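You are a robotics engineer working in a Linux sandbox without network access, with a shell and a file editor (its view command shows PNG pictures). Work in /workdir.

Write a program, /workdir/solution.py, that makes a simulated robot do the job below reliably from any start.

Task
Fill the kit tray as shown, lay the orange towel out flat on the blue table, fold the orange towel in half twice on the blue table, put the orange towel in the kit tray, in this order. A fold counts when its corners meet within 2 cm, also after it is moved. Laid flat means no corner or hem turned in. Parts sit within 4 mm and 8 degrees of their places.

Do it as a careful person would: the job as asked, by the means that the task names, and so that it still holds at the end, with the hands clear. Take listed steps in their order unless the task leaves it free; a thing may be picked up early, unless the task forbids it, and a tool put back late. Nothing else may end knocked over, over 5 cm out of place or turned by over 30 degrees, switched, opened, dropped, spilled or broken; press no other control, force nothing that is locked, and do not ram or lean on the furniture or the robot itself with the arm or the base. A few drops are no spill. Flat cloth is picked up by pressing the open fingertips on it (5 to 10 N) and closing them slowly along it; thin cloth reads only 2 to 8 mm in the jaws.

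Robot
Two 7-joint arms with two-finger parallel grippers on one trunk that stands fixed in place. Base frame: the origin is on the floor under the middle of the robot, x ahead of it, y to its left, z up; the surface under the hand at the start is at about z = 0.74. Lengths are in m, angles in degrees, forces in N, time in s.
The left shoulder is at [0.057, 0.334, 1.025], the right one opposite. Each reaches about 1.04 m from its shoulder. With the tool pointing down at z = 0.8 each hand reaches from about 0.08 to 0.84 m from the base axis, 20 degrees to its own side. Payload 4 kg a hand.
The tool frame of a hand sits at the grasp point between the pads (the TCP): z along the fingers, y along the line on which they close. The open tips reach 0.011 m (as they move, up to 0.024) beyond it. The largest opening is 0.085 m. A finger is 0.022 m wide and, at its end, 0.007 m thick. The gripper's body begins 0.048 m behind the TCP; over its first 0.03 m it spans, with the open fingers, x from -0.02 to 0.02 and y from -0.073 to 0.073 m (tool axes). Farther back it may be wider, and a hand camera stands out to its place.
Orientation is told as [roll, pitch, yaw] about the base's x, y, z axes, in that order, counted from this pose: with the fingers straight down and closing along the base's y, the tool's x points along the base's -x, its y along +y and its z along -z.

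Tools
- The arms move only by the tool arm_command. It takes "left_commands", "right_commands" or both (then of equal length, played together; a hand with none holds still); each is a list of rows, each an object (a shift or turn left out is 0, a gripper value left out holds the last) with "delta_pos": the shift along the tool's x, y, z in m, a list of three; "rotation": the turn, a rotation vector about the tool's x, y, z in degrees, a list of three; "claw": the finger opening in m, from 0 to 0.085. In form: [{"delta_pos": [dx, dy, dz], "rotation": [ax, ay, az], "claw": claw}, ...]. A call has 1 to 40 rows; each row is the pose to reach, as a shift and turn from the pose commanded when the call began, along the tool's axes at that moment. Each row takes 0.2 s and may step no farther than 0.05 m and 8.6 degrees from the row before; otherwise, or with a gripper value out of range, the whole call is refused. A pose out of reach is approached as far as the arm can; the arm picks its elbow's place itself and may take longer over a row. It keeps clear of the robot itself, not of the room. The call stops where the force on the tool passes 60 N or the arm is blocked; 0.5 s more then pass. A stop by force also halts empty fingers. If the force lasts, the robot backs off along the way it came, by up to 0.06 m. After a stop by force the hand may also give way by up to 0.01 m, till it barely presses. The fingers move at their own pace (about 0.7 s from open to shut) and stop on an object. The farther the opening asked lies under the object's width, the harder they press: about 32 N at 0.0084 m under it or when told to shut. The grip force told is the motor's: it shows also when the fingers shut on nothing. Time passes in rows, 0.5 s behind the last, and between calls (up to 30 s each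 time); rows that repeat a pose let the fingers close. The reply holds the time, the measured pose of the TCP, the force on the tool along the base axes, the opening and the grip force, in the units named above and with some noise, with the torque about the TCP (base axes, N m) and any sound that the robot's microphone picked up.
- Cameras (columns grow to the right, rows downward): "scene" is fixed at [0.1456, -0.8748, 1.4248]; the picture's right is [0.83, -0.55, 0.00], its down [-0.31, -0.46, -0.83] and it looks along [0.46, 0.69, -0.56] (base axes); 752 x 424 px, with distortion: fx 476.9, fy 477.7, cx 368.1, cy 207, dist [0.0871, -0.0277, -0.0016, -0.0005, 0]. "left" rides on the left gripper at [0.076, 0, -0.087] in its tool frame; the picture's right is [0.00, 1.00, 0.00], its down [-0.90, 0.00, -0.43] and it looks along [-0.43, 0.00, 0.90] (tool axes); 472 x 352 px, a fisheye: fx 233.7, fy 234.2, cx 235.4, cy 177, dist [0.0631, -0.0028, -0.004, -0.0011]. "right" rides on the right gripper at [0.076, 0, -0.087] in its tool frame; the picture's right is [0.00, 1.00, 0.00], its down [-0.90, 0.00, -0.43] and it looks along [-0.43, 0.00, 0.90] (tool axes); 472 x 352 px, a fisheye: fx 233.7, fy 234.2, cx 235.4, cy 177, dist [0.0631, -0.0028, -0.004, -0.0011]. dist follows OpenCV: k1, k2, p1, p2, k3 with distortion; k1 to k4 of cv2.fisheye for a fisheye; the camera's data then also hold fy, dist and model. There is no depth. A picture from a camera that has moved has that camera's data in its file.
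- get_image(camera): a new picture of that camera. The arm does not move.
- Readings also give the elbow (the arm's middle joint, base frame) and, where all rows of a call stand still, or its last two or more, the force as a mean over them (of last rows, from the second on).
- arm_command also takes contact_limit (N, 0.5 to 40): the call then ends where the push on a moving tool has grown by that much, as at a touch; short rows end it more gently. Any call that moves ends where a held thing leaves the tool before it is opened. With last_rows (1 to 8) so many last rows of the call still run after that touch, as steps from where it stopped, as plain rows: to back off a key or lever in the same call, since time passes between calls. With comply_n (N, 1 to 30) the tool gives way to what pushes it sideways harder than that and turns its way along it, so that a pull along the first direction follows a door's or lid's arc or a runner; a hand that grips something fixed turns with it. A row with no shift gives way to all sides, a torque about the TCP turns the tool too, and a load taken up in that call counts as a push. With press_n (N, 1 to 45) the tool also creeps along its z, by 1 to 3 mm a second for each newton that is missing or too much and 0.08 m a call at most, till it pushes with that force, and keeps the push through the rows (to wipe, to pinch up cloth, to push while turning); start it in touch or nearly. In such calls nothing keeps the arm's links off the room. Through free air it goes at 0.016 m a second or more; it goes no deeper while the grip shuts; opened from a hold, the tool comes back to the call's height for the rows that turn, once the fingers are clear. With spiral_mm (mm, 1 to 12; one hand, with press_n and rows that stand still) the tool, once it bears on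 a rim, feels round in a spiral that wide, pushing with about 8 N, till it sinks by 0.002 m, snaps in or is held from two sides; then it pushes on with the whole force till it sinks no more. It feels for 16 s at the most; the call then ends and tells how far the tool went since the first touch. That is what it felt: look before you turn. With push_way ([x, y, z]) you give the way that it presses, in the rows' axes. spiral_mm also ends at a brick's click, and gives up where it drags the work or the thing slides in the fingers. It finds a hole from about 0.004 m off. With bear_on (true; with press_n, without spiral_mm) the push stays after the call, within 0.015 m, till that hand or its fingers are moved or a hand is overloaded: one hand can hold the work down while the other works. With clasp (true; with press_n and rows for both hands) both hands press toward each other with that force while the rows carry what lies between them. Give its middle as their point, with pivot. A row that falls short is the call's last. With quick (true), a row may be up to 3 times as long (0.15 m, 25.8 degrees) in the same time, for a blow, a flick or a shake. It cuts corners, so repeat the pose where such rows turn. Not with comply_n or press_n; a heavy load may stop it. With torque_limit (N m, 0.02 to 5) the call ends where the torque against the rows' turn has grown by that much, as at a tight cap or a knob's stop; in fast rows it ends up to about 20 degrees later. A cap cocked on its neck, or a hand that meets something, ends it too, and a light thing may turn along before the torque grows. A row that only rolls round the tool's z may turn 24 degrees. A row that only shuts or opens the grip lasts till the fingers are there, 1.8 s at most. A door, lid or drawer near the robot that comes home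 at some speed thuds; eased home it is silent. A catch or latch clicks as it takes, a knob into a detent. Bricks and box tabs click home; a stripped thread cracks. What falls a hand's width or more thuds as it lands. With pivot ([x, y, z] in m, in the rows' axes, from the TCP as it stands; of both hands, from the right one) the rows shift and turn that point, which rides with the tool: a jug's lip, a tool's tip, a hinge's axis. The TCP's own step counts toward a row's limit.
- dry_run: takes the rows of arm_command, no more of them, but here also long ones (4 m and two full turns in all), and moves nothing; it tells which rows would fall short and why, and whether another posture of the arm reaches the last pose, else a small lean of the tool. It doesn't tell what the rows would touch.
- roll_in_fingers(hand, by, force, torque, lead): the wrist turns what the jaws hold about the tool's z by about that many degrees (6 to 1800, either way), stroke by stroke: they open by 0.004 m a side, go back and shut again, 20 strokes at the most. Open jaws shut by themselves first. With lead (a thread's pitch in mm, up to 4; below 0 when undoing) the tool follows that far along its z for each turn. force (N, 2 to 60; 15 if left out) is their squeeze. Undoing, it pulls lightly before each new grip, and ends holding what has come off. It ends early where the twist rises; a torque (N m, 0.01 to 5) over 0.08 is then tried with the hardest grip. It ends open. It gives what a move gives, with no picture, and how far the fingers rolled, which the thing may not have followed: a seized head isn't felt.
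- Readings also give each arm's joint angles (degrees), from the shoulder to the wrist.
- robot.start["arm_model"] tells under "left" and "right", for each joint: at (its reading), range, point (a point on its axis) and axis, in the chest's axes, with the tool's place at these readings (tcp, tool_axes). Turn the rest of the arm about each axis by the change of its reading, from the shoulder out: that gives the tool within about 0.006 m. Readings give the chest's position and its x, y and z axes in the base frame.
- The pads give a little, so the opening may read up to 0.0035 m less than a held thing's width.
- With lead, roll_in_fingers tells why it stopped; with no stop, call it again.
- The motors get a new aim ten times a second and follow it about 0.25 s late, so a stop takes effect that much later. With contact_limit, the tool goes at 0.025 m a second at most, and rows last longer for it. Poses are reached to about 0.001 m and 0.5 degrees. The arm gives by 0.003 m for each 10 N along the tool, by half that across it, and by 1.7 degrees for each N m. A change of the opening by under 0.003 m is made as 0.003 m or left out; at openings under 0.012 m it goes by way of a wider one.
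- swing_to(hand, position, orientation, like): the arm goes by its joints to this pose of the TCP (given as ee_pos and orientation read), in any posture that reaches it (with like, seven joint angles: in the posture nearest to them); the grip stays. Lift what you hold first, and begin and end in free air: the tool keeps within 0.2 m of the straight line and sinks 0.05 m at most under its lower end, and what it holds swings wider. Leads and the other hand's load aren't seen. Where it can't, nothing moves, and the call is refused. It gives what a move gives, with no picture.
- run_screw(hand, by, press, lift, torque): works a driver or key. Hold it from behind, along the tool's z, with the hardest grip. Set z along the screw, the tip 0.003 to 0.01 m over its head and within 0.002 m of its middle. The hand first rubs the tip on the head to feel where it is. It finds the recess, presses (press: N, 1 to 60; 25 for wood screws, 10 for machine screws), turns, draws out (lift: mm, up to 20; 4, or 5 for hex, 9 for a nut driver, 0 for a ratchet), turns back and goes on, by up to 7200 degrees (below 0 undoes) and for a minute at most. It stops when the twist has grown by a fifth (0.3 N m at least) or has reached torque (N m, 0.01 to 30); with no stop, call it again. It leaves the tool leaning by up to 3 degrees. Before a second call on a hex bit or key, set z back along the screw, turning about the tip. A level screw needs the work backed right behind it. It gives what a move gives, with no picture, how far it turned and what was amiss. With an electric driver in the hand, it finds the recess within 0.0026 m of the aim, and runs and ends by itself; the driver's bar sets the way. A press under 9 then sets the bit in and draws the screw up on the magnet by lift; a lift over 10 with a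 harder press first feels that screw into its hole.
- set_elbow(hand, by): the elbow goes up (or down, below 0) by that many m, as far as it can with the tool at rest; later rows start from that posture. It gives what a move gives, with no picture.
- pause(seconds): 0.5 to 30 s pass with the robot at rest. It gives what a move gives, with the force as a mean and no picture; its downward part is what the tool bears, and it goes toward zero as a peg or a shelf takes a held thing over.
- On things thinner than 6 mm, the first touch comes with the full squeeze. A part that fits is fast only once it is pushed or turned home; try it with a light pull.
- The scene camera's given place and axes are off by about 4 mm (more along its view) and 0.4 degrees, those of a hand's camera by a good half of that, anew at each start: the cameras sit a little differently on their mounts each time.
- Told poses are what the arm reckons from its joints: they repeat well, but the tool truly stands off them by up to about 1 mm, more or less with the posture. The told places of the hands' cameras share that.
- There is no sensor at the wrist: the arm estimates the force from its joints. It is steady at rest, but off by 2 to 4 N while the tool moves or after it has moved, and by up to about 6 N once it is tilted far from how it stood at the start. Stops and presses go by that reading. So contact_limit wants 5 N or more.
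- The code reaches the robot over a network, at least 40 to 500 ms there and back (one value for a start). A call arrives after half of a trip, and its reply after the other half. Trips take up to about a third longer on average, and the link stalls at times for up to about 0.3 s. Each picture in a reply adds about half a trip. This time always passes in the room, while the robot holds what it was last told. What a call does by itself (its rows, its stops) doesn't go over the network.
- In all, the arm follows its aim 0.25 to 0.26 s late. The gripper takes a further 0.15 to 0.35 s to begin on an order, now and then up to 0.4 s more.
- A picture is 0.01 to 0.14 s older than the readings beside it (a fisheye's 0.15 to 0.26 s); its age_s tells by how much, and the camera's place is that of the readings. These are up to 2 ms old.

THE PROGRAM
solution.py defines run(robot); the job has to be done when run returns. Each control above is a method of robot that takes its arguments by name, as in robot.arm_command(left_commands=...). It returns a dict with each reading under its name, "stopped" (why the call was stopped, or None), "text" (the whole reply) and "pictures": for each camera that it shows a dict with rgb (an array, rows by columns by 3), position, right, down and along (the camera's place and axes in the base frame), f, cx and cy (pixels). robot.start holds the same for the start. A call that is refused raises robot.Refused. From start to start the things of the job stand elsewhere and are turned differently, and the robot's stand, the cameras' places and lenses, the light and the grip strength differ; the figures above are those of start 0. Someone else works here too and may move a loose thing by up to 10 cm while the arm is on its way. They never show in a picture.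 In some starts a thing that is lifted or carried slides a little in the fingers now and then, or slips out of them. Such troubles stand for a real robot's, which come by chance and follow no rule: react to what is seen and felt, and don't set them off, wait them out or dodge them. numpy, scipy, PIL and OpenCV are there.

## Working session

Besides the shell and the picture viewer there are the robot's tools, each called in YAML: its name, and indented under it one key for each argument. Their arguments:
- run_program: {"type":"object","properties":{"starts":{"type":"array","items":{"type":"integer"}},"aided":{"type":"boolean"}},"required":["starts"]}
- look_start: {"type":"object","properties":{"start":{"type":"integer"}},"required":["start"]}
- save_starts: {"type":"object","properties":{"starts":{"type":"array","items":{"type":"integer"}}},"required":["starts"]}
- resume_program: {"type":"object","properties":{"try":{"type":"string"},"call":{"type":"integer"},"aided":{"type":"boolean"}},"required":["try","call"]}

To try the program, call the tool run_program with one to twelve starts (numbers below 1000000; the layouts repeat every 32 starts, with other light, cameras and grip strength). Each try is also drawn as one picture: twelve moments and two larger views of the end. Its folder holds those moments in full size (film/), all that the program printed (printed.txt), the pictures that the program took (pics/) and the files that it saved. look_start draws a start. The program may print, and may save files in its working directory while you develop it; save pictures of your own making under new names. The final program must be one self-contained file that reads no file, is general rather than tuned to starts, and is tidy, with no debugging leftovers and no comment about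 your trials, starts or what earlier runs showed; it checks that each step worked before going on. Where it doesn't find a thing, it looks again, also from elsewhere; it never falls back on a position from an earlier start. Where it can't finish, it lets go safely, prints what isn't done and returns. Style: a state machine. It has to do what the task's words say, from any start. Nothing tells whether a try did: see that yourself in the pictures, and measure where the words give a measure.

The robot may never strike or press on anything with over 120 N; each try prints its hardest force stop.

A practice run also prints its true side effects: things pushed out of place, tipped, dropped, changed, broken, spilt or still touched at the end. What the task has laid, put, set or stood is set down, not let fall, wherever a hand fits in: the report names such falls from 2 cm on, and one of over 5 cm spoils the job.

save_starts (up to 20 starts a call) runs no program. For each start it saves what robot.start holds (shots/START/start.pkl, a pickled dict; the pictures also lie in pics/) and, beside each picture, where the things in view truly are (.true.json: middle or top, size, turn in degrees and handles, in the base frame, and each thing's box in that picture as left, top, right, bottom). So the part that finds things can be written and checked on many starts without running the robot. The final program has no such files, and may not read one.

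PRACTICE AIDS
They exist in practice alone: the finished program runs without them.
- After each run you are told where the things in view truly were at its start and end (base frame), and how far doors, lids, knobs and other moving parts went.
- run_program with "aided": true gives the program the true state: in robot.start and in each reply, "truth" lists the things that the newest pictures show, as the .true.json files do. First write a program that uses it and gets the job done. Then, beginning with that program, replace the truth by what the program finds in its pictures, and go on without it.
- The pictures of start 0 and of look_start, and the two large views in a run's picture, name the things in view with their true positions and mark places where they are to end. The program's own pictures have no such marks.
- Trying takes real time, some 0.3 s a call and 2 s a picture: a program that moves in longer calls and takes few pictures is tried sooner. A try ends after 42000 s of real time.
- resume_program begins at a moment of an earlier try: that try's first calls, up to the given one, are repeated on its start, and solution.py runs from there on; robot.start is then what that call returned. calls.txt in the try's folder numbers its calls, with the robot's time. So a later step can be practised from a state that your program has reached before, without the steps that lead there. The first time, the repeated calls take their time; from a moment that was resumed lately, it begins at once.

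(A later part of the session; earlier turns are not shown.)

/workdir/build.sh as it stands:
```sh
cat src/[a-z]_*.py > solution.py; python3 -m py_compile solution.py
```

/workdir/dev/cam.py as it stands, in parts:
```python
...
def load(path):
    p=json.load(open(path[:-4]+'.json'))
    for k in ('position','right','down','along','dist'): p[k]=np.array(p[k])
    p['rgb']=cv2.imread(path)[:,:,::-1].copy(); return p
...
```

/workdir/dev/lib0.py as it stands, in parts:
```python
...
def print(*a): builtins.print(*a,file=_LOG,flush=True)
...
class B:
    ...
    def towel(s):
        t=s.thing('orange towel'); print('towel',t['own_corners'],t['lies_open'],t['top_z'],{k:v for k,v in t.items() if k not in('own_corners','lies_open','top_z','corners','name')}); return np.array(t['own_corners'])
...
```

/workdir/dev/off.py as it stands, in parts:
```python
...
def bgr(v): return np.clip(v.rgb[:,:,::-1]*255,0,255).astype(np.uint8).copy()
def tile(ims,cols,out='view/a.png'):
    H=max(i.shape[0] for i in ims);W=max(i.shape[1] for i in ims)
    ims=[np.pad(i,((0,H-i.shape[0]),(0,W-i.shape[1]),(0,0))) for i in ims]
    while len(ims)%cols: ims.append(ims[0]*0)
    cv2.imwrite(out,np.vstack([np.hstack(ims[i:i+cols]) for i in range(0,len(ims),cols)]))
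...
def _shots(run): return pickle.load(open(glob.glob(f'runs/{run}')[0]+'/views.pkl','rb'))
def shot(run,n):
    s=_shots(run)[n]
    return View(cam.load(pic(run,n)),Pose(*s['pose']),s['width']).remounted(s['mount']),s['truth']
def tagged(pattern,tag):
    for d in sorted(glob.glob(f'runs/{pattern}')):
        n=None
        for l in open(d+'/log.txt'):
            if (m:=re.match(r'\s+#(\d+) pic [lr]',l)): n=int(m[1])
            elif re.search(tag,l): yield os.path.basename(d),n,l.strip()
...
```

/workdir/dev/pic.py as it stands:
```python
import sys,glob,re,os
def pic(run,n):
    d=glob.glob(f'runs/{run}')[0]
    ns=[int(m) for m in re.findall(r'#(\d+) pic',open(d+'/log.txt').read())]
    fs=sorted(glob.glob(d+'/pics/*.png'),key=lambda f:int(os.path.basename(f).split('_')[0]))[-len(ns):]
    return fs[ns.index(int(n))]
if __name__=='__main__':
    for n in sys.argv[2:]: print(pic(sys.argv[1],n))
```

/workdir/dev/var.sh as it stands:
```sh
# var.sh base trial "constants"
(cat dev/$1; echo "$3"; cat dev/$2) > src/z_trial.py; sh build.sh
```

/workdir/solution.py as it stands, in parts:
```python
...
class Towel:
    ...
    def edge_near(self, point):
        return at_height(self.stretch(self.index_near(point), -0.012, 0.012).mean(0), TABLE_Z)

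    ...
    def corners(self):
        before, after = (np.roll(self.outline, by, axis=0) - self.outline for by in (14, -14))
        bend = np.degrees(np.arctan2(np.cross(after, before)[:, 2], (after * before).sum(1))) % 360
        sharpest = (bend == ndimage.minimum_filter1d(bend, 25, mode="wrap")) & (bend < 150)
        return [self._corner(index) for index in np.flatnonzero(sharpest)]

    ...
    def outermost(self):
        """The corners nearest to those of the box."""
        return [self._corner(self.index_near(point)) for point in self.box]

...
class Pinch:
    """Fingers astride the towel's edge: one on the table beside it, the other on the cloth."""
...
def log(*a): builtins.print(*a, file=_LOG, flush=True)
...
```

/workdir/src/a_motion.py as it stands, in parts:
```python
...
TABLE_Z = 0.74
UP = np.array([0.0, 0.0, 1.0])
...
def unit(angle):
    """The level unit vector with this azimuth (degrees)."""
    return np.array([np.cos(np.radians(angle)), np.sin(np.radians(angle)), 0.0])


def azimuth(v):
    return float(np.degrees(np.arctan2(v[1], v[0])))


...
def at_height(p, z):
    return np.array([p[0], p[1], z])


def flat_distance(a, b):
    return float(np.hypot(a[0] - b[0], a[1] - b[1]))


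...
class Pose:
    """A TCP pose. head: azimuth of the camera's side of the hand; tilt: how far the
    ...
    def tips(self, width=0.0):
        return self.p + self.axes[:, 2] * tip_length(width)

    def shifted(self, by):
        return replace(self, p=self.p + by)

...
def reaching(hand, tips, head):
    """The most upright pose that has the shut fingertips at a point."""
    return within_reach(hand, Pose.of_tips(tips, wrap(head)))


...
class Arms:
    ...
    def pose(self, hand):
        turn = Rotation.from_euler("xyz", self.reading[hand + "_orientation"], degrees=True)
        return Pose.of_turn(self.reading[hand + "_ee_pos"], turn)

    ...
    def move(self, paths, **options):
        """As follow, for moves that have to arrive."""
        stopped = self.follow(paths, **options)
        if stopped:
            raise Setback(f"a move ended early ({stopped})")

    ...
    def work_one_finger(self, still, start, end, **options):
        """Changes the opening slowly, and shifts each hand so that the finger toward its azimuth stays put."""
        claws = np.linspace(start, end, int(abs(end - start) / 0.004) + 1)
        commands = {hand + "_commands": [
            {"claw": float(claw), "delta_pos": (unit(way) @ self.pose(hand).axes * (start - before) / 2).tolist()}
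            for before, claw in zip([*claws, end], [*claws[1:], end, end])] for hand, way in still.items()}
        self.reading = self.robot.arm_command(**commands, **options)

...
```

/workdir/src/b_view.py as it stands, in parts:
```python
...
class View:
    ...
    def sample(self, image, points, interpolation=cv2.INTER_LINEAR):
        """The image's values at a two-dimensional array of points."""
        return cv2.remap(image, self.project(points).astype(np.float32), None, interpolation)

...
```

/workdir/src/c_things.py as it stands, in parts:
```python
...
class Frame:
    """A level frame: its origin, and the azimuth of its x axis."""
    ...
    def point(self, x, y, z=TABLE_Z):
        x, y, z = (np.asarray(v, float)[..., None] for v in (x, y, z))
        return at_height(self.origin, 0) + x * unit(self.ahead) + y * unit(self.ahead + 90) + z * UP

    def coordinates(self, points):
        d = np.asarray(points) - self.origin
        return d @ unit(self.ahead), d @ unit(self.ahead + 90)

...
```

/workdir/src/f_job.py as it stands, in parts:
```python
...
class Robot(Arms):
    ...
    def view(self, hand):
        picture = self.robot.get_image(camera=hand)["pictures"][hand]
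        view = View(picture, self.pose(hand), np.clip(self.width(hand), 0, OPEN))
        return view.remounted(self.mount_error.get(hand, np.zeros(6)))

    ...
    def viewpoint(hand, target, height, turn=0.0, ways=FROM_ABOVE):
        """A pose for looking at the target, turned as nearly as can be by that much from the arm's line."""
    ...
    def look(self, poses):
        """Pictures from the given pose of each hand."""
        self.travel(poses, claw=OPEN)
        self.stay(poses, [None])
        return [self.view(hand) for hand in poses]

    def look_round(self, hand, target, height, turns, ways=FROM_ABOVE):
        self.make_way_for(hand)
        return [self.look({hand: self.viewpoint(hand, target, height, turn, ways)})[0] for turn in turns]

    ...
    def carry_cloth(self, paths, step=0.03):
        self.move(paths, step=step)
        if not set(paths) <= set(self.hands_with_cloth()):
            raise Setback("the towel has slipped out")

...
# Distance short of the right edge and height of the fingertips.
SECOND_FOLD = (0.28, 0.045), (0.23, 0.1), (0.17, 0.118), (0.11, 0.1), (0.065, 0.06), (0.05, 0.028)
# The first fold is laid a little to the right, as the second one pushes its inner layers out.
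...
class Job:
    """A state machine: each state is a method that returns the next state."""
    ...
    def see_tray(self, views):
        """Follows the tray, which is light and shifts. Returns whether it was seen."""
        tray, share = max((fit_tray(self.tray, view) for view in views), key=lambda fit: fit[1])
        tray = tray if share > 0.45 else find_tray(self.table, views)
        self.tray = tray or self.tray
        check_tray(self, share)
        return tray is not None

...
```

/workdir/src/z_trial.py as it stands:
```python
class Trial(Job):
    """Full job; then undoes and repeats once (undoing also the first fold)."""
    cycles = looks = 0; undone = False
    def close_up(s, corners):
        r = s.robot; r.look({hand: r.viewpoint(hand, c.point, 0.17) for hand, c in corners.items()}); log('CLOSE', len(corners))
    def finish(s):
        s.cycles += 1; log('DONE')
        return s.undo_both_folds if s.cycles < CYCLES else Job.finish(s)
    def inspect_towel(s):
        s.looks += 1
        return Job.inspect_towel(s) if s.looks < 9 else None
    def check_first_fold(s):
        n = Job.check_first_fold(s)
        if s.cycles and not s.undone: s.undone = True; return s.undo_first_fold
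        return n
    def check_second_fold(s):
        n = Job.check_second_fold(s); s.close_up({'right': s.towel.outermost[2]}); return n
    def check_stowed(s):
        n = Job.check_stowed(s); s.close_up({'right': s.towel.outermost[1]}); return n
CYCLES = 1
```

View /workdir/view/a.png

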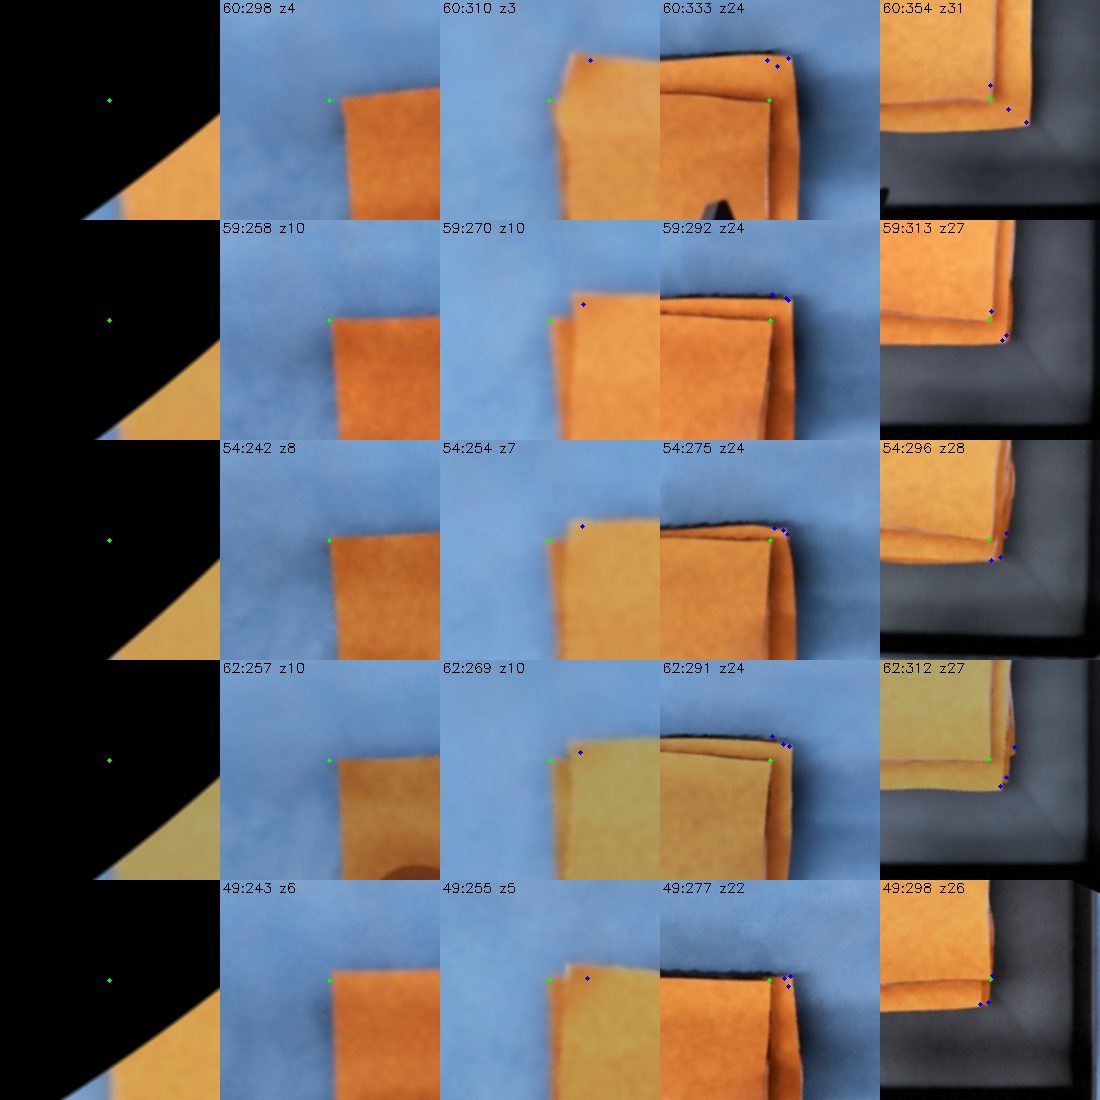

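```bash
cd /workdir && cat > /tmp/v2.py <<'E'
exec(open('dev/off.py').read())
for d in sorted(glob.glob('runs/'+sys.argv[1])):
  run=d[5:]
  try:
    g=[n for r,n,l in tagged(run,r'^GLANCE l.*true')][-1]; t2=[n for r,n,l in tagged(run,r'^TOWEL2')][-1]
  except IndexError: continue
  c0=np.array(_shots(run)[g]['truth']['orange towel']['own_corners']); c1=np.array(_shots(run)[t2]['truth']['orange towel']['own_corners'])
  low=np.argsort(c0[:,2])[:2]; hi=np.argsort(c0[:,2])[2:]; al,ar=low[np.argsort(-c0[low,1])]; bl,br=hi[np.argsort(-c0[hi,1])]
  tl=Pose(*_shots(run)[g]['pose']).tips(); tr=Pose(*_shots(run)[g+2]['pose']).tips()
  f=lambda v:'(%3.0f %3.0f %3.0f)'%tuple(v*1e3)
  print(run[9:],'AL move',f(c1[al]-c0[al]),'AR',f(c1[ar]-c0[ar]),'BL-tip',f(c0[bl]-tl),'BR-tip',f(c0[br]-tr),'BL-AL0',f(c1[bl]-c0[al]),'BR-AR0',f(c1[br]-c0[ar]),'A %.0f B %.0f'%(1e3*flat_distance(c1[al],c1[ar]),1e3*flat_distance(c1[bl],c1[br])))
E
python3 /tmp/v2.py "050_*"; sed -n 471,495p runs/050_start60/log.txt | cut -c1-170
```

```text
49 AL move (  0   0  -1) AR (  2   1   0) BL-tip (  0  -3   3) BR-tip ( -1  -2  16) BL-AL0 (  1 -19  18) BR-AR0 ( -1  -1   6) A 346 B 329
54 AL move (  0   0  -1) AR (  2   0   0) BL-tip (  2  -4   9) BR-tip ( -0  -1  19) BL-AL0 (  7 -16   6) BR-AR0 (  0  -8   4) A 345 B 337
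55 AL move ( -1   1   0) AR (  3   0   0) BL-tip (  1  -5   2) BR-tip ( -1  -1  18) BL-AL0 (  2 -18  15) BR-AR0 ( -1  -2   6) A 347 B 330
56 AL move ( -1   0   0) AR (  2   0   0) BL-tip ( -0  -2   2) BR-tip ( -1  -2  16) BL-AL0 ( -2 -15  18) BR-AR0 (  0   0   6) A 347 B 332
57 AL move ( -1   0  -1) AR (  5   2   0) BL-tip (  2  -4   2) BR-tip ( -0  -1  17) BL-AL0 (  0 -16  13) BR-AR0 ( -1  -2   5) A 344 B 331
58 AL move (  0   0  -1) AR (  1   1   0) BL-tip ( -0  -2   5) BR-tip (  2   3   3) BL-AL0 (  3 -13   6) BR-AR0 ( -4  -3  10) A 344 B 336
59 AL move ( -1   1   0) AR (  5   0   0) BL-tip (  0  -3   1) BR-tip (  1  -1  22) BL-AL0 (  7 -16  12) BR-AR0 (  3  -8   4) A 345 B 336
60 AL move (  1   2  -1) AR (  5   4   0) BL-tip ( -1  -0   2) BR-tip ( -0   0  16) BL-AL0 ( 21 -18  18) BR-AR0 (  2  -1   4) A 344 B 328
61 AL move (  0   0  -1) AR (  2   0   0) BL-tip (  0  -3   2) BR-tip ( -1  -1  18) BL-AL0 (  4 -15  14) BR-AR0 (  0  -5   5) A 346 B 336
62 AL move (  0   0   0) AR (  3  -1   0) BL-tip (  2  -4   1) BR-tip (  2   4  20) BL-AL0 (  4 -15  12) BR-AR0 ( -1  -6   4) A 346 B 336
63 AL move ( -1   0   0) AR (  4   0   0) BL-tip (  0  -3   3) BR-tip (  0   4   3) BL-AL0 ( -1 -19  19) BR-AR0 (  0  -4  13) A 347 B 332
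65 AL move ( -1   0   0) AR (  5  -1   0) BL-tip ( -0  -2  10) BR-tip (  0   1  17) BL-AL0 (  1 -18  10) BR-AR0 (  1  -4   5) A 348 B 333
STATE fold_once
   #292 662.0 l [0.4118, 0.1687, 0.7889] [-3.0, -0.2, 50.1] F [-1.2, -1.1, -1.4] w 0.0484 0.1 q [17, 34, -9, 120, 11, 24, 95]  
   #292 662.0 r [0.4283, -0.1538, 0.7881] [2.9, 0.0, -42.4] F [0.7, -0.2, -1.6] w 0.0484 0.0 q [-18, 65, -76, 114, 73, 66, 48]  
   #293 663.9 l [0.4146, 0.1677, 0.766] [-2.8, 0.3, 50.1] F [-0.2, -1.7, -1.7] w 0.0484 0.0 q [17, 37, -9, 120, 12, 21, 95] {'contact_limit': 12} 
   #293 663.9 r [0.4292, -0.1532, 0.7661] [2.9, 0.0, -42.4] F [-2.0, 0.5, 0.5] w 0.0484 0.0 q [-17, 67, -73, 115, 76, 64, 46] {'contact_limit': 12} 
   #294 665.4 l [0.4149, 0.1674, 0.7624] [-2.9, 0.1, 50.1] F [-2.4, 0.3, 7.2] w 0.0492 2.4 q [18, 38, -8, 120, 12, 21, 95] {'press_n': 7} 
   #294 665.4 r [0.43, -0.1524, 0.763] [3.2, 0.0, -42.4] F [-1.5, -0.2, 6.4] w 0.0488 1.3 q [-17, 67, -73, 115, 77, 64, 46] {'press_n': 7} 
   #295 669.3 l [0.4335, 0.1528, 0.7667] [-3.0, 0.2, 50.3] F [-2.8, 0.8, 5.4] w 0.0048 17.6 q [18, 38, -9, 115, 11, 24, 94] {'press_n': 7} 
   #295 669.3 r [0.445, -0.1357, 0.7674] [3.3, -0.1, -42.2] F [-2.2, -2.2, 6.6] w 0.0032 20.3 q [-15, 67, -73, 111, 76, 64, 48] {'press_n': 7} 
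GRIP [0.0048, 0.0032]
   #296 673.2 l [0.5126, 0.1555, 0.86] [0.1, -0.2, 117.2] F [0.5, -1.9, -1.1] w 0.0044 17.3 q [24, 35, 4, 94, -3, 51, 44]  
   #296 673.2 r [0.5271, -0.133, 0.8602] [-0.2, 0.0, -112.4] F [-2.3, -0.2, -1.8] w 0.0028 19.1 q [-10, 55, -64, 88, 52, 71, 5]  
   #297 674.2 l [0.5125, 0.1554, 0.8601] [0.1, -0.2, 117.6] F [0.6, -1.2, -1.3] w 0.0044 17.1 q [24, 35, 4, 94, -3, 51, 44]  
   #298 pic left
GLANCE l (7 -5) true(-1 6)
   #299 675.6 r [0.5271, -0.1332, 0.8604] [-0.2, 0.1, -112.3] F [-1.5, -0.6, -2.2] w 0.0028 19.0 q [-10, 55, -64, 88, 52, 71, 5]  
   #300 pic right
GLANCE r (11 0) true(-1 2)
   #301 678.2 l [0.5738, 0.1552, 0.7824] [0.2, 0.2, 138.5] F [-1.4, -0.8, 0.3] w 0.0044 16.7 q [23, 48, 8, 85, -9, 47, 30]  
   #301 678.2 r [0.5918, -0.1342, 0.7819] [0.1, -0.3, -131.2] F [-0.6, -0.2, 0.3] w 0.0028 18.9 q [-6, 64, -55, 78, 54, 66, -7]  
   #302 682.1 l [0.5888, 0.1723, 0.7825] [0.3, 0.3, 138.4] F [-1.0, 0.0, -0.7] w 0.0508 0.4 q [21, 49, 8, 83, -9, 48, 32]  
   #302 682.1 r [0.6089, -0.1494, 0.7818] [0.0, -0.3, -131.2] F [-3.2, -0.4, 0.3] w 0.05 0.0 q [-7, 65, -55, 75, 54, 68, -4]  
   #303 685.8 l [0.6216, 0.2097, 0.8157] [-0.3, 0.0, 138.3] F [-0.2, -0.2, -2.3] w 0.0508 0.1 q [17, 48, 8, 76, -7, 56, 35]  
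   #303 685.8 r [0.6458, -0.182, 0.8148] [0.2, 0.1, -131.2] F [-1.7, -1.3, -2.2] w 0.05 0.1 q [-9, 64, -56, 67, 52, 73, 4]  
STATE check_first_fold
```

```bash
cd /workdir
cp -r src old/src_050; cat dev/sv.sh dev/last.sh dev/trial_packet.py; ls dev; grep -n -B1 -A14 "STATE stow_towel" runs/050_start57/log.txt | cut -c1-150
```

```text
sh dev/var.sh trial_packet.py scoop_var.py "OPENING,H,R0,R1,PRESS,STEP,SIDEWAYS,LAND,RPRESS,RR,SWEEP,SINK=$1"
d=$(ls -d runs/* | tail -1); echo $d $(grep -h '^OPENING' $d/solution.py | cut -d= -f2); grep -h 'SNAP [po]\|RESULT\|SETB\|Error\|line ' $d/log.txt | cut -c1-150
class Base(Job):
    def get_bearings(s):
        r = s.robot.robot; r.get_image(camera='scene'); T = r.truth
        c = T['blue table_top']['top']; t = T['kit tray_top']; a = t['yaw'] + 90
        s.table = Table(np.array([c[0] - .364, 0, 0]), 0, c[1] - .6, c[1] + .6); s.tray = Tray(np.array(t['top']) + .157 * unit(a), a)
        s.filled = list(KIT)
        c = np.array(T['orange towel']['own_corners']); z = np.argsort(-c[:, 2]); s.order = [z[1], z[2], z[3], z[0]]
        s.robot.mount_error['right'] = np.array(MOUNT); s.see_towel(at_height(T['orange towel']['centre'], .74), 0.28, 4)
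        return s.stow_towel
    def recover(s): return None
    def finish(s): return None
    def snap(s, tag, hands=['right']):
        s.robot.stay(hands, [None])
        for h in hands: s.robot.view(h)
        tips = s.robot.pose(hands[0]).tips()
        log('SNAP', tag, *[np.int32((p - tips) * 1e3) for p in s.c[[3, 0, 1, 2]]], 'h %.0f w %.1f' % (1e3 * (tips[2] - .74), 1e3 * s.robot.width(hands[0])))
    @property
    def c(s): return np.array(s.robot.robot.truth['orange towel']['own_corners'])[s.order]
MOUNT=[0.00204, 0.004, -0.00416, -0.12286, 0.06875, -0.02437]
brief.sh
cam.py
close.py
crop.py
data.py
dg.py
e1.py
e10.py
e2.py
e3.py
e4.py
e5.py
e6.py
e7.py
e8.py
e9.py
ed.py
f1.py
fold.py
last.sh
lib0.py
mont.py
off.py
p1.py
p2.py
pic.py
pinch_var.py
scoop_var.py
sn.py
snaps.py
spread.py
stow_var.py
stroke_var.py
sv.sh
trial031.py
trial_base.py
trial_cycles.py
trial_packet.py
tv.py
tw.sh
tw2.sh
var.sh
439-CLOSE 1
440:STATE stow_towel
441-   #276 671.9 r [0.5668, -0.53, 0.9401] [0.1, 11.8, 158.7] F [-2.7, 1.8, -0.6] w 0.0852 0.1 q [-12, 29, 14, 90, -10, 50, 8]  
442-   #277 672.9 r [0.566, -0.5295, 0.9398] [0.1, 11.8, 158.8] F [-2.9, 1.4, -1.0] w 0.0852 0.0 q [-12, 29, 14, 90, -10, 50, 8]  
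443-   #278 pic right
444-TRAY share 0.60 [-0.4 -0.3] -0.3
445-   #279 677.5 r [0.5989, -0.1422, 0.783] [-7.9, 0.1, -135.3] F [-1.7, 3.2, -2.1] w 0.0825 0.1 q [12, 54, -6, 73, -3, 57, 30]  
446-   #280 679.3 r [0.5973, -0.1422, 0.7629] [-7.9, 0.2, -135.3] F [-1.9, 2.5, -1.5] w 0.0825 0.4 q [12, 55, -6, 74, -3, 55, 30] {'contact_limit': 12
447-   #281 681.0 r [0.5984, -0.1424, 0.7565] [-7.7, 0.0, -135.2] F [-3.9, -2.4, 12.3] w 0.0843 7.0 q [13, 56, -6, 74, -3, 54, 30] {'press_n': 12} 
448-   #282 686.4 r [0.5728, -0.1141, 0.773] [-7.8, 0.5, -135.3] F [2.9, 0.2, 12.5] w 0.0112 35.3 q [15, 52, -6, 78, -3, 52, 28] {'press_n': 12} 
449-GRIP [0.0112]
450-   #283 695.3 r [0.6332, -0.4025, 1.0183] [0.7, -0.2, 135.0] F [-3.6, -0.1, -0.9] w 0.0104 34.8 q [1, 40, 19, 55, -12, 87, -31]  
451-   #284 pic right
452-TRAY share 0.36 [-0.4 -0.3] -0.3
453-   #285 700.5 r [0.5175, -0.5206, 0.7929] [0.0, 0.1, 134.4] F [-1.2, 1.1, -1.4] w 0.0104 35.2 q [-12, 43, 16, 96, -16, 43, -9]  
454-   #286 705.8 r [0.4925, -0.5457, 0.793] [-0.1, 0.1, 134.6] F [-2.4, 2.1, -0.6] w 0.0819 0.0 q [-16, 42, 16, 98, -16, 42, -5]  
```

```bash
cd /workdir && cat > dev/pk.py <<'E'
# pk.py run... -> top views of the packet at T4 and T5, in the packet's frame
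exec(open('dev/off.py').read())
ims=[]
for tag,head,z in (('^TOWEL4',0,.752),('^TOWEL5',-90,.756)):
  for run in sys.argv[1:]:
    n=[n for r,n,l in tagged(run,tag)][-1]
    v,T=shot(run,n); t=T['orange towel']; f=Frame(at_height(t['centre'],0),head)
    cell=.0008; x,y=np.mgrid[.12:-.12:-cell,.12:-.12:-cell]
    im=v.sample(bgr(v),f.point(x,y,z)).copy()
    c=np.array(t['own_corners'])
    for p,col in zip(c[np.argsort(-c[:,2])],[(255,255,255),(0,255,0),(255,0,0),(0,0,0)]):
        a,b=f.coordinates(p); cv2.circle(im,(int((.12-b)/cell),int((.12-a)/cell)),2,col,-1)
    cv2.putText(im,run[9:]+tag,(2,12),0,.45,(0,0,0)); ims.append(im)
tile(ims,len(sys.argv)-1)
E
rm -f view/a.png; python3 dev/pk.py 050_start57 050_start58 050_start56 050_start49
```

```text
(no output)
```

View /workdir/view/a.png

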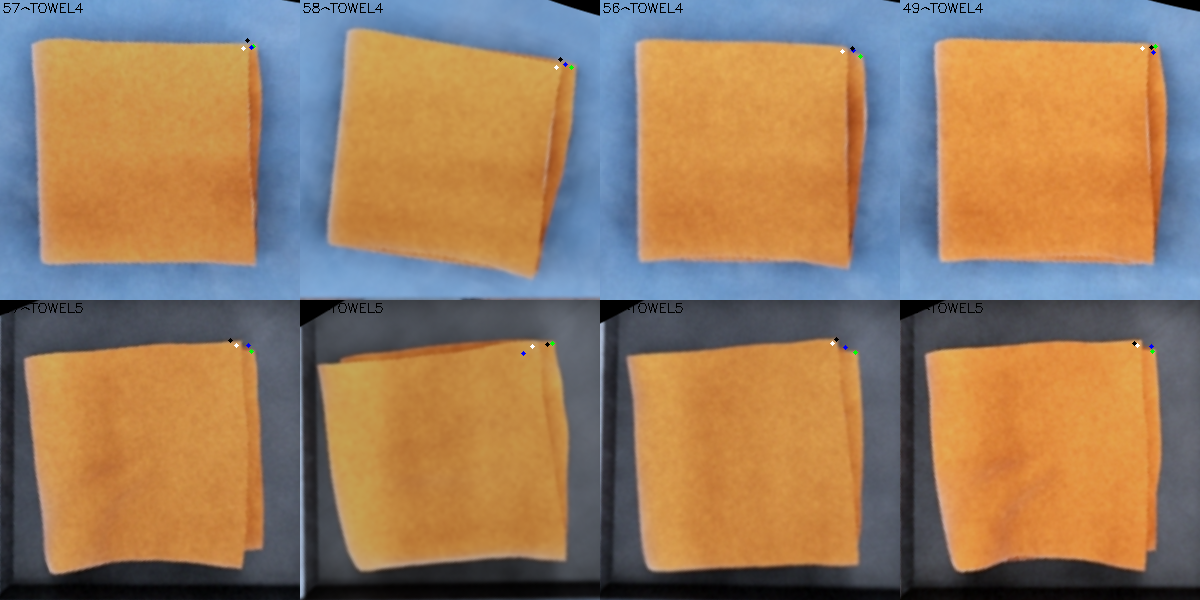

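```bash
cd /workdir && python3 - <<'E'
import json,glob
L=[]
for n in range(32):
    c=None
    for f in glob.glob(f'shots/{n}/**/*.true.json',recursive=True):
        j=json.load(open(f)); j=j if isinstance(j,list) else next(v for v in j.values() if isinstance(v,list))
        for t in j:
            if t['name']=='orange towel': c=t['centre'][:2]
    L.append([round(x,3) for x in c])
open('dev/layouts.py','w').write('LAYOUTS=np.array(%s)\n'%L)
E
cat > dev/stow2_var.py <<'E'
class Trial(Job):
    looks = 0
    def __init__(s, robot):
        s.layout = np.linalg.norm(LAYOUTS - robot.truth['orange towel']['centre'][:2], axis=1).argmin(); s.v = s.layout % 4
        log('SETBACK V%d' % s.v); Job.__init__(s, robot)
    def close_up(s, corners):
        r = s.robot; r.look({hand: r.viewpoint(hand, c.point, 0.17) for hand, c in corners.items()}); log('CLOSE', len(corners))
    def inspect_towel(s):
        s.looks += 1
        return Job.inspect_towel(s) if s.looks < 9 else None
    def check_second_fold(s):
        n = Job.check_second_fold(s); s.close_up({'right': s.towel.outermost[2]}); return n
    def check_stowed(s):
        n = Job.check_stowed(s); s.close_up({'right': s.towel.outermost[1]})
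    def stow_towel(self):
        robot, hand, box, v = self.robot, "right", self.towel.box, self.v
        self.see_tray(robot.look_round(hand, self.tray.point(-0.08, self.variation), 0.3, (0,)))
        packet = Frame(box.mean(0), azimuth(box[0] - box[1]) - 90); bed = Frame(self.tray.bed_middle, self.tray.ahead - 90)
        way, opening, half = {2: (90, .066, .088), 3: (180, .066, .09)}.get(v, (135, .082, .126))
        edge = self.towel.edge_near(box[v - 1:v + 1].mean(0)) if v in (2, 3) else self.towel.outermost[2].point
        inward = packet.ahead + way
        pinch = Pinch(hand, edge, inward, inward - 90, opening=opening, gap=0.004, slope=8)
        robot.pinch([pinch], press=12, least_width=0.008)
        tips = robot.pose(hand).tips()
        if v == 0:
            robot.carry_cloth({hand: [reaching(hand, at_height(tips, TABLE_Z + .029), pinch.head)]}, step=0.018)
            robot.work_one_finger({hand: inward}, 0.012, pinch.opening)
            robot.move({hand: [robot.pose(hand).shifted(0.08 * UP)]}, step=0.02)
            self.v = 4
            return self.check_second_fold
        last = 0.01 - flat_distance(tips, box.mean(0)); L = 2 * half - opening
        over = lambda along, height: self.tray.bed_middle + (last + along) * unit(bed.ahead + way) + height * UP
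        head = bed.ahead + way - 90
        lift = [(.7 * L, L + .08)] if v != 1 else [(0.0, .08), (.03, .16), (.05, .25)]
        stations = [(L - .007, L + .09), (L - .007, L + .015), (0, 0.029)]
        if v == 1: stations = [(L + .02, L + .09), (L + .02, L + .02), (.14, .165), (.08, .13), (.03, .08), (0, .029)]
        hanging = reaching(hand, over(*stations[0]), head)
        robot.carry_cloth({hand: [reaching(hand, tips + a * unit(inward) + h * UP, pinch.head) for a, h in lift] + [hanging, hanging]}, step=0.018)
        self.see_tray([robot.view(hand)]); robot.robot.get_image(camera='scene')
        robot.carry_cloth({hand: [reaching(hand, over(*station), head) for station in stations]}, step=0.018)
        robot.view(hand)
        robot.work_one_finger({hand: head + 90}, 0.012, pinch.opening)
        robot.move({hand: [robot.pose(hand).shifted(0.08 * UP)]}, step=0.02)
        return self.check_stowed
E
cat dev/layouts.py dev/stow2_var.py > src/z_trial.py; sed -i 's/(0.065, 0.06), (0.05, 0.028)/(0.067, 0.06), (0.053, 0.028)/' src/f_job.py; sh build.sh; python3 -c "
import os; os.chdir('/tmp'); exec(open('/workdir/solution.py').read()); print(LAYOUTS.shape, SECOND_FOLD); d=np.linalg.norm(LAYOUTS[:,None]-LAYOUTS,axis=2)+np.eye(32); print(d.min())"; sed -n 1,94p src/a_motion.py; grep -h -B6 -A3 SETBACK runs/050_start6[01]/log.txt | cut -c1-330
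```

```text
(32, 2) ((0.28, 0.045), (0.23, 0.1), (0.17, 0.118), (0.11, 0.1), (0.067, 0.06), (0.053, 0.028))
0.01140175425099138
import copy
import itertools
from dataclasses import dataclass, replace
from functools import cached_property, lru_cache

import cv2
import numpy as np
from scipy import ndimage
from scipy.optimize import least_squares
from scipy.sparse import csr_matrix
from scipy.sparse.csgraph import dijkstra
from scipy.spatial import cKDTree
from scipy.spatial.transform import Rotation

# ---------------------------------------------------------------- geometry

HANDS = ("left", "right")
SIDE = {"left": 1.0, "right": -1.0}
SHOULDER = {hand: np.array([0.057, 0.334 * SIDE[hand], 1.025]) for hand in HANDS}
UPPER_ARM, FOREARM, WRIST_BEHIND_TCP = 0.42, 0.314, 0.31
WRIST_REACH = 0.718
OPEN = 0.085
TABLE_Z = 0.74
UP = np.array([0.0, 0.0, 1.0])


class Setback(Exception):
    """A step did not work out; the state machine looks again and retries."""


def unit(angle):
    """The level unit vector with this azimuth (degrees)."""
    return np.array([np.cos(np.radians(angle)), np.sin(np.radians(angle)), 0.0])


def azimuth(v):
    return float(np.degrees(np.arctan2(v[1], v[0])))


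def wrap(angle, period=360.0):
    return (angle + period / 2) % period - period / 2


def at_height(p, z):
    return np.array([p[0], p[1], z])


def flat_distance(a, b):
    return float(np.hypot(a[0] - b[0], a[1] - b[1]))


def tip_length(width):
    """How far the fingertips stand beyond the TCP at this opening."""
    return np.sqrt(0.0575 ** 2 - (width / 2 - 0.0055) ** 2) - 0.033


def box_points(x, y, z, spacing=0.008):
    """Points that fill a box, given by its ranges."""
    ticks = [np.linspace(a, b, int(abs(b - a) / spacing) + 2) for a, b in (x, y, z)]
    return np.stack(np.meshgrid(*ticks), -1).reshape(-1, 3)


def finger_boxes(width):
    """The pads and links of both fingers in the tool frame."""
    tip, half = tip_length(width), width / 2
    pieces = [(0.011, half, half + 0.007, tip - 0.040, tip),
              (0.008, half, half + 0.012, tip - 0.040, tip - 0.007),
              (0.014, half, half + 0.016, tip - 0.046, tip - 0.038),
              (0.017, half, half + 0.034, tip - 0.070, tip - 0.046)]
    return [box_points((-x, x), (side * inner, side * outer), (back, front), 0.01)
            for x, inner, outer, back, front in pieces for side in (1, -1)]


@lru_cache
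def hand_points(width):
    """The whole hand with its camera and wrist, in the tool frame."""
    return np.vstack(finger_boxes(width) + [
        box_points((-0.020, 0.020), (-0.073, 0.073), (-0.078, -0.048), 0.016),
        box_points((-0.040, 0.040), (-0.045, 0.045), (-0.140, -0.078), 0.02),
        box_points((-0.062, 0.100), (-0.030, 0.030), (-0.140, -0.078), 0.02),
        box_points((-0.045, 0.045), (-0.045, 0.045), (-0.350, -0.140), 0.05)])


@dataclass(frozen=True)
class Pose:
    """A TCP pose. head: azimuth of the camera's side of the hand; tilt: how far the
    fingers point that way; roll: a turn about that level direction."""
    p: np.ndarray
    head: float
    tilt: float = 0.0
    roll: float = 0.0

    @cached_property
    def axes(self):
TRAY share 0.32 [-2.3 -2. ] 0.1
PART scent held [  1.  -14.   10.1] lean 0/5 
   #114 261.7 r [0.7003, -0.4453, 0.8391] [-0.1, 29.9, -89.8] F [-1.3, -0.3, -1.2] w 0.022 23.6 q [-36, 78, -65, 34, 33, 90, 96]  
   #115 263.4 r [0.6987, -0.4439, 0.8356] [-0.1, 30.0, -89.8] F [-2.1, -1.0, -0.8] w 0.022 23.6 q [-36, 78, -65, 36, 32, 89, 96] {'contact_limit': 7} ["stopped in row 5 (right hand): the force on the tool changed by as much as was asked; the commanded pose now lies on the row's line, as far along as the tool got"]
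DEPTH 32.8
DEPTH 32.8
SETBACK the scent vial does not go into its pocket
STATE recover
   #116 268.7 r [0.697, -0.251, 0.8207] [-0.2, 30.2, -173.1] F [-1.0, -0.5, -1.4] w 0.0216 22.9 q [4, 43, -4, 98, 16, 9, -14]  
   #117 270.5 r [0.6977, -0.2504, 0.8077] [-0.2, 30.5, -173.0] F [-1.1, 1.0, 1.3] w 0.0216 22.9 q [5, 45, -3, 98, 16, 7, -14] {'contact_limit': 7} ["stopped in row 6 (right hand): the force on the tool changed by as much as was asked; the commanded pose now lies on the row's line, as far along as the tool got"]
--
   #139 314.4 r [0.7115, -0.2497, 0.838] [0.1, -0.2, -135.1] F [-1.4, -0.5, 0.6] w 0.0444 0.1 q [-7, 64, -43, 49, 39, 78, 20]  
   #140 316.8 r [0.7124, -0.2507, 0.7944] [-0.4, -0.1, -134.7] F [-0.2, 1.1, -1.1] w 0.0444 0.1 q [-8, 68, -43, 50, 41, 74, 20] {'contact_limit': 12} 
   #141 318.9 r [0.7126, -0.2501, 0.7953] [-0.4, 0.0, -134.6] F [-0.7, 0.9, -0.3] w 0.022 22.5 q [-8, 68, -43, 50, 41, 74, 20]  
STATE carry_part
CARRY 25 [0.011 0.038 0.038 0.049 0.049 0.038 0.047 0.047 0.047]
   #142 324.4 r [0.6595, -0.4344, 0.8405] [-0.2, -0.2, 109.5] F [-1.8, -0.8, -0.2] w 0.0124 0.0 q [-19, 53, -19, 65, 16, 65, -71]  ['stopped in row 25 (right hand): the held thing left the tool; the commanded pose is now the measured one']
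SETBACK a move ended early (stopped in row 25 (right hand): the held thing left the tool; the commanded pose is now the measured one)
STATE recover
   #143 326.4 r [0.6598, -0.4345, 0.8408] [-0.2, -0.2, 109.4] F [-1.4, -2.0, -0.8] w 0.0264 0.0 q [-19, 53, -19, 65, 16, 65, -71]  
   #144 327.3 l [0.3686, 0.7766, 1.0422] [0.1, 15.1, -125.3] F [1.1, 0.5, -0.2] w 0.0852 0.1 q [-43, 22, 20, 82, -10, 62, 9]  
--
PART scent survey [0.5 0.5 0. ] lean 0/0 
PART wax p survey [ 4.2 -0.5  0. ] lean 0/0 
PART appli survey [1.2 1.  0. ] lean 0/0 yaw -2
STATE choose_move
   #60 122.3 r [0.3665, -0.7767, 1.0404] [-0.1, 14.9, 125.2] F [3.6, 0.4, 0.2] w 0.0853 0.0 q [-85, 29, -47, 81, 26, 65, -19]  
   REFUSED swing_to it found no way there; nothing moved
SETBACK it found no way there; nothing moved
STATE recover
   #61 123.1 l [0.5352, 0.0538, 1.079] [-0.2, 12.1, 171.7] F [-1.2, 0.6, -0.8] w 0.0853 0.0 q [28, 25, -9, 69, 10, 75, -29]  
   #62 123.9 r [0.3667, -0.7764, 1.0405] [-0.1, 14.9, 125.3] F [3.5, 0.4, 0.0] w 0.0853 0.0 q [-85, 29, -47, 81, 26, 65, -19]  
--
   #137 274.3 l [0.7039, 0.2449, 0.8387] [0.2, -0.1, 165.0] F [-1.1, -1.4, 0.3] w 0.0444 0.1 q [17, 58, 26, 53, -24, 73, 20]  
   #138 276.6 l [0.7039, 0.2451, 0.7949] [0.2, -0.1, 165.0] F [-0.2, 0.2, 0.5] w 0.0444 0.0 q [17, 61, 25, 55, -24, 68, 20] {'contact_limit': 12} 
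   #139 278.4 l [0.7039, 0.2452, 0.7947] [0.2, -0.1, 165.0] F [0.0, -0.5, 0.6] w 0.022 29.5 q [17, 61, 25, 55, -24, 68, 20]  
STATE carry_part
CARRY 31 [0.011 0.011 0.011 0.011 0.011 0.011 0.037 0.011 0.011 0.011 0.011]
   #140 281.0 l [0.5684, 0.1791, 0.8058] [-0.1, 0.3, 158.1] F [-0.5, 0.7, -0.9] w 0.0125 0.0 q [31, 46, 24, 88, -22, 50, 23]  ['stopped in row 10 (left hand): the held thing left the tool; the commanded pose is now the measured one']
SETBACK a move ended early (stopped in row 10 (left hand): the held thing left the tool; the commanded pose is now the measured one)
STATE recover
   #141 282.4 l [0.5686, 0.1791, 0.8058] [-0.1, 0.3, 158.1] F [-0.4, 0.5, -0.6] w 0.0265 0.0 q [31, 46, 24, 88, -22, 51, 23]  
   #142 283.7 l [0.5687, 0.1789, 0.9307] [-0.1, 0.3, 158.1] F [-1.3, -0.2, 0.2] w 0.0265 0.0 q [32, 36, 26, 80, -17, 67, 19]  
--
TRAY share 0.44 [-0.2 -0.6] -0.0
PART wax p held [-2.9 -3.3 11.1] lean 0/0 
   #206 425.8 r [0.7014, -0.5411, 0.8325] [0.1, 20.1, -135.3] F [2.6, 0.4, 0.9] w 0.0508 29.4 q [-48, 70, -62, 58, 43, 65, 48]  
   #207 427.5 r [0.701, -0.5412, 0.8273] [0.0, 19.5, -134.8] F [3.4, 0.5, 2.3] w 0.0508 29.9 q [-48, 70, -62, 58, 43, 65, 48] {'contact_limit': 7} ["stopped in row 6 (right hand): the force on the tool changed by as much as was asked; the commanded pose now lies on the row's line, as far along as the tool got"]
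DEPTH 31.9
DEPTH 31.9
SETBACK the wax pot does not go into its pocket
STATE recover
   #208 431.3 r [0.6695, -0.6893, 0.8118] [-0.4, 19.5, 149.7] F [2.0, 2.1, 0.3] w 0.0508 30.2 q [-46, 59, -34, 68, 42, 44, -25]  
   #209 432.8 r [0.6704, -0.6889, 0.8019] [-0.3, 19.9, 149.7] F [1.5, -0.1, -0.5] w 0.0508 29.6 q [-46, 59, -34, 69, 42, 43, -26] {'contact_limit': 7} ["stopped in row 5 (right hand): the force on the tool changed by as much as was asked; the commanded pose now lies on the row's line, as far along as the tool got"]
```

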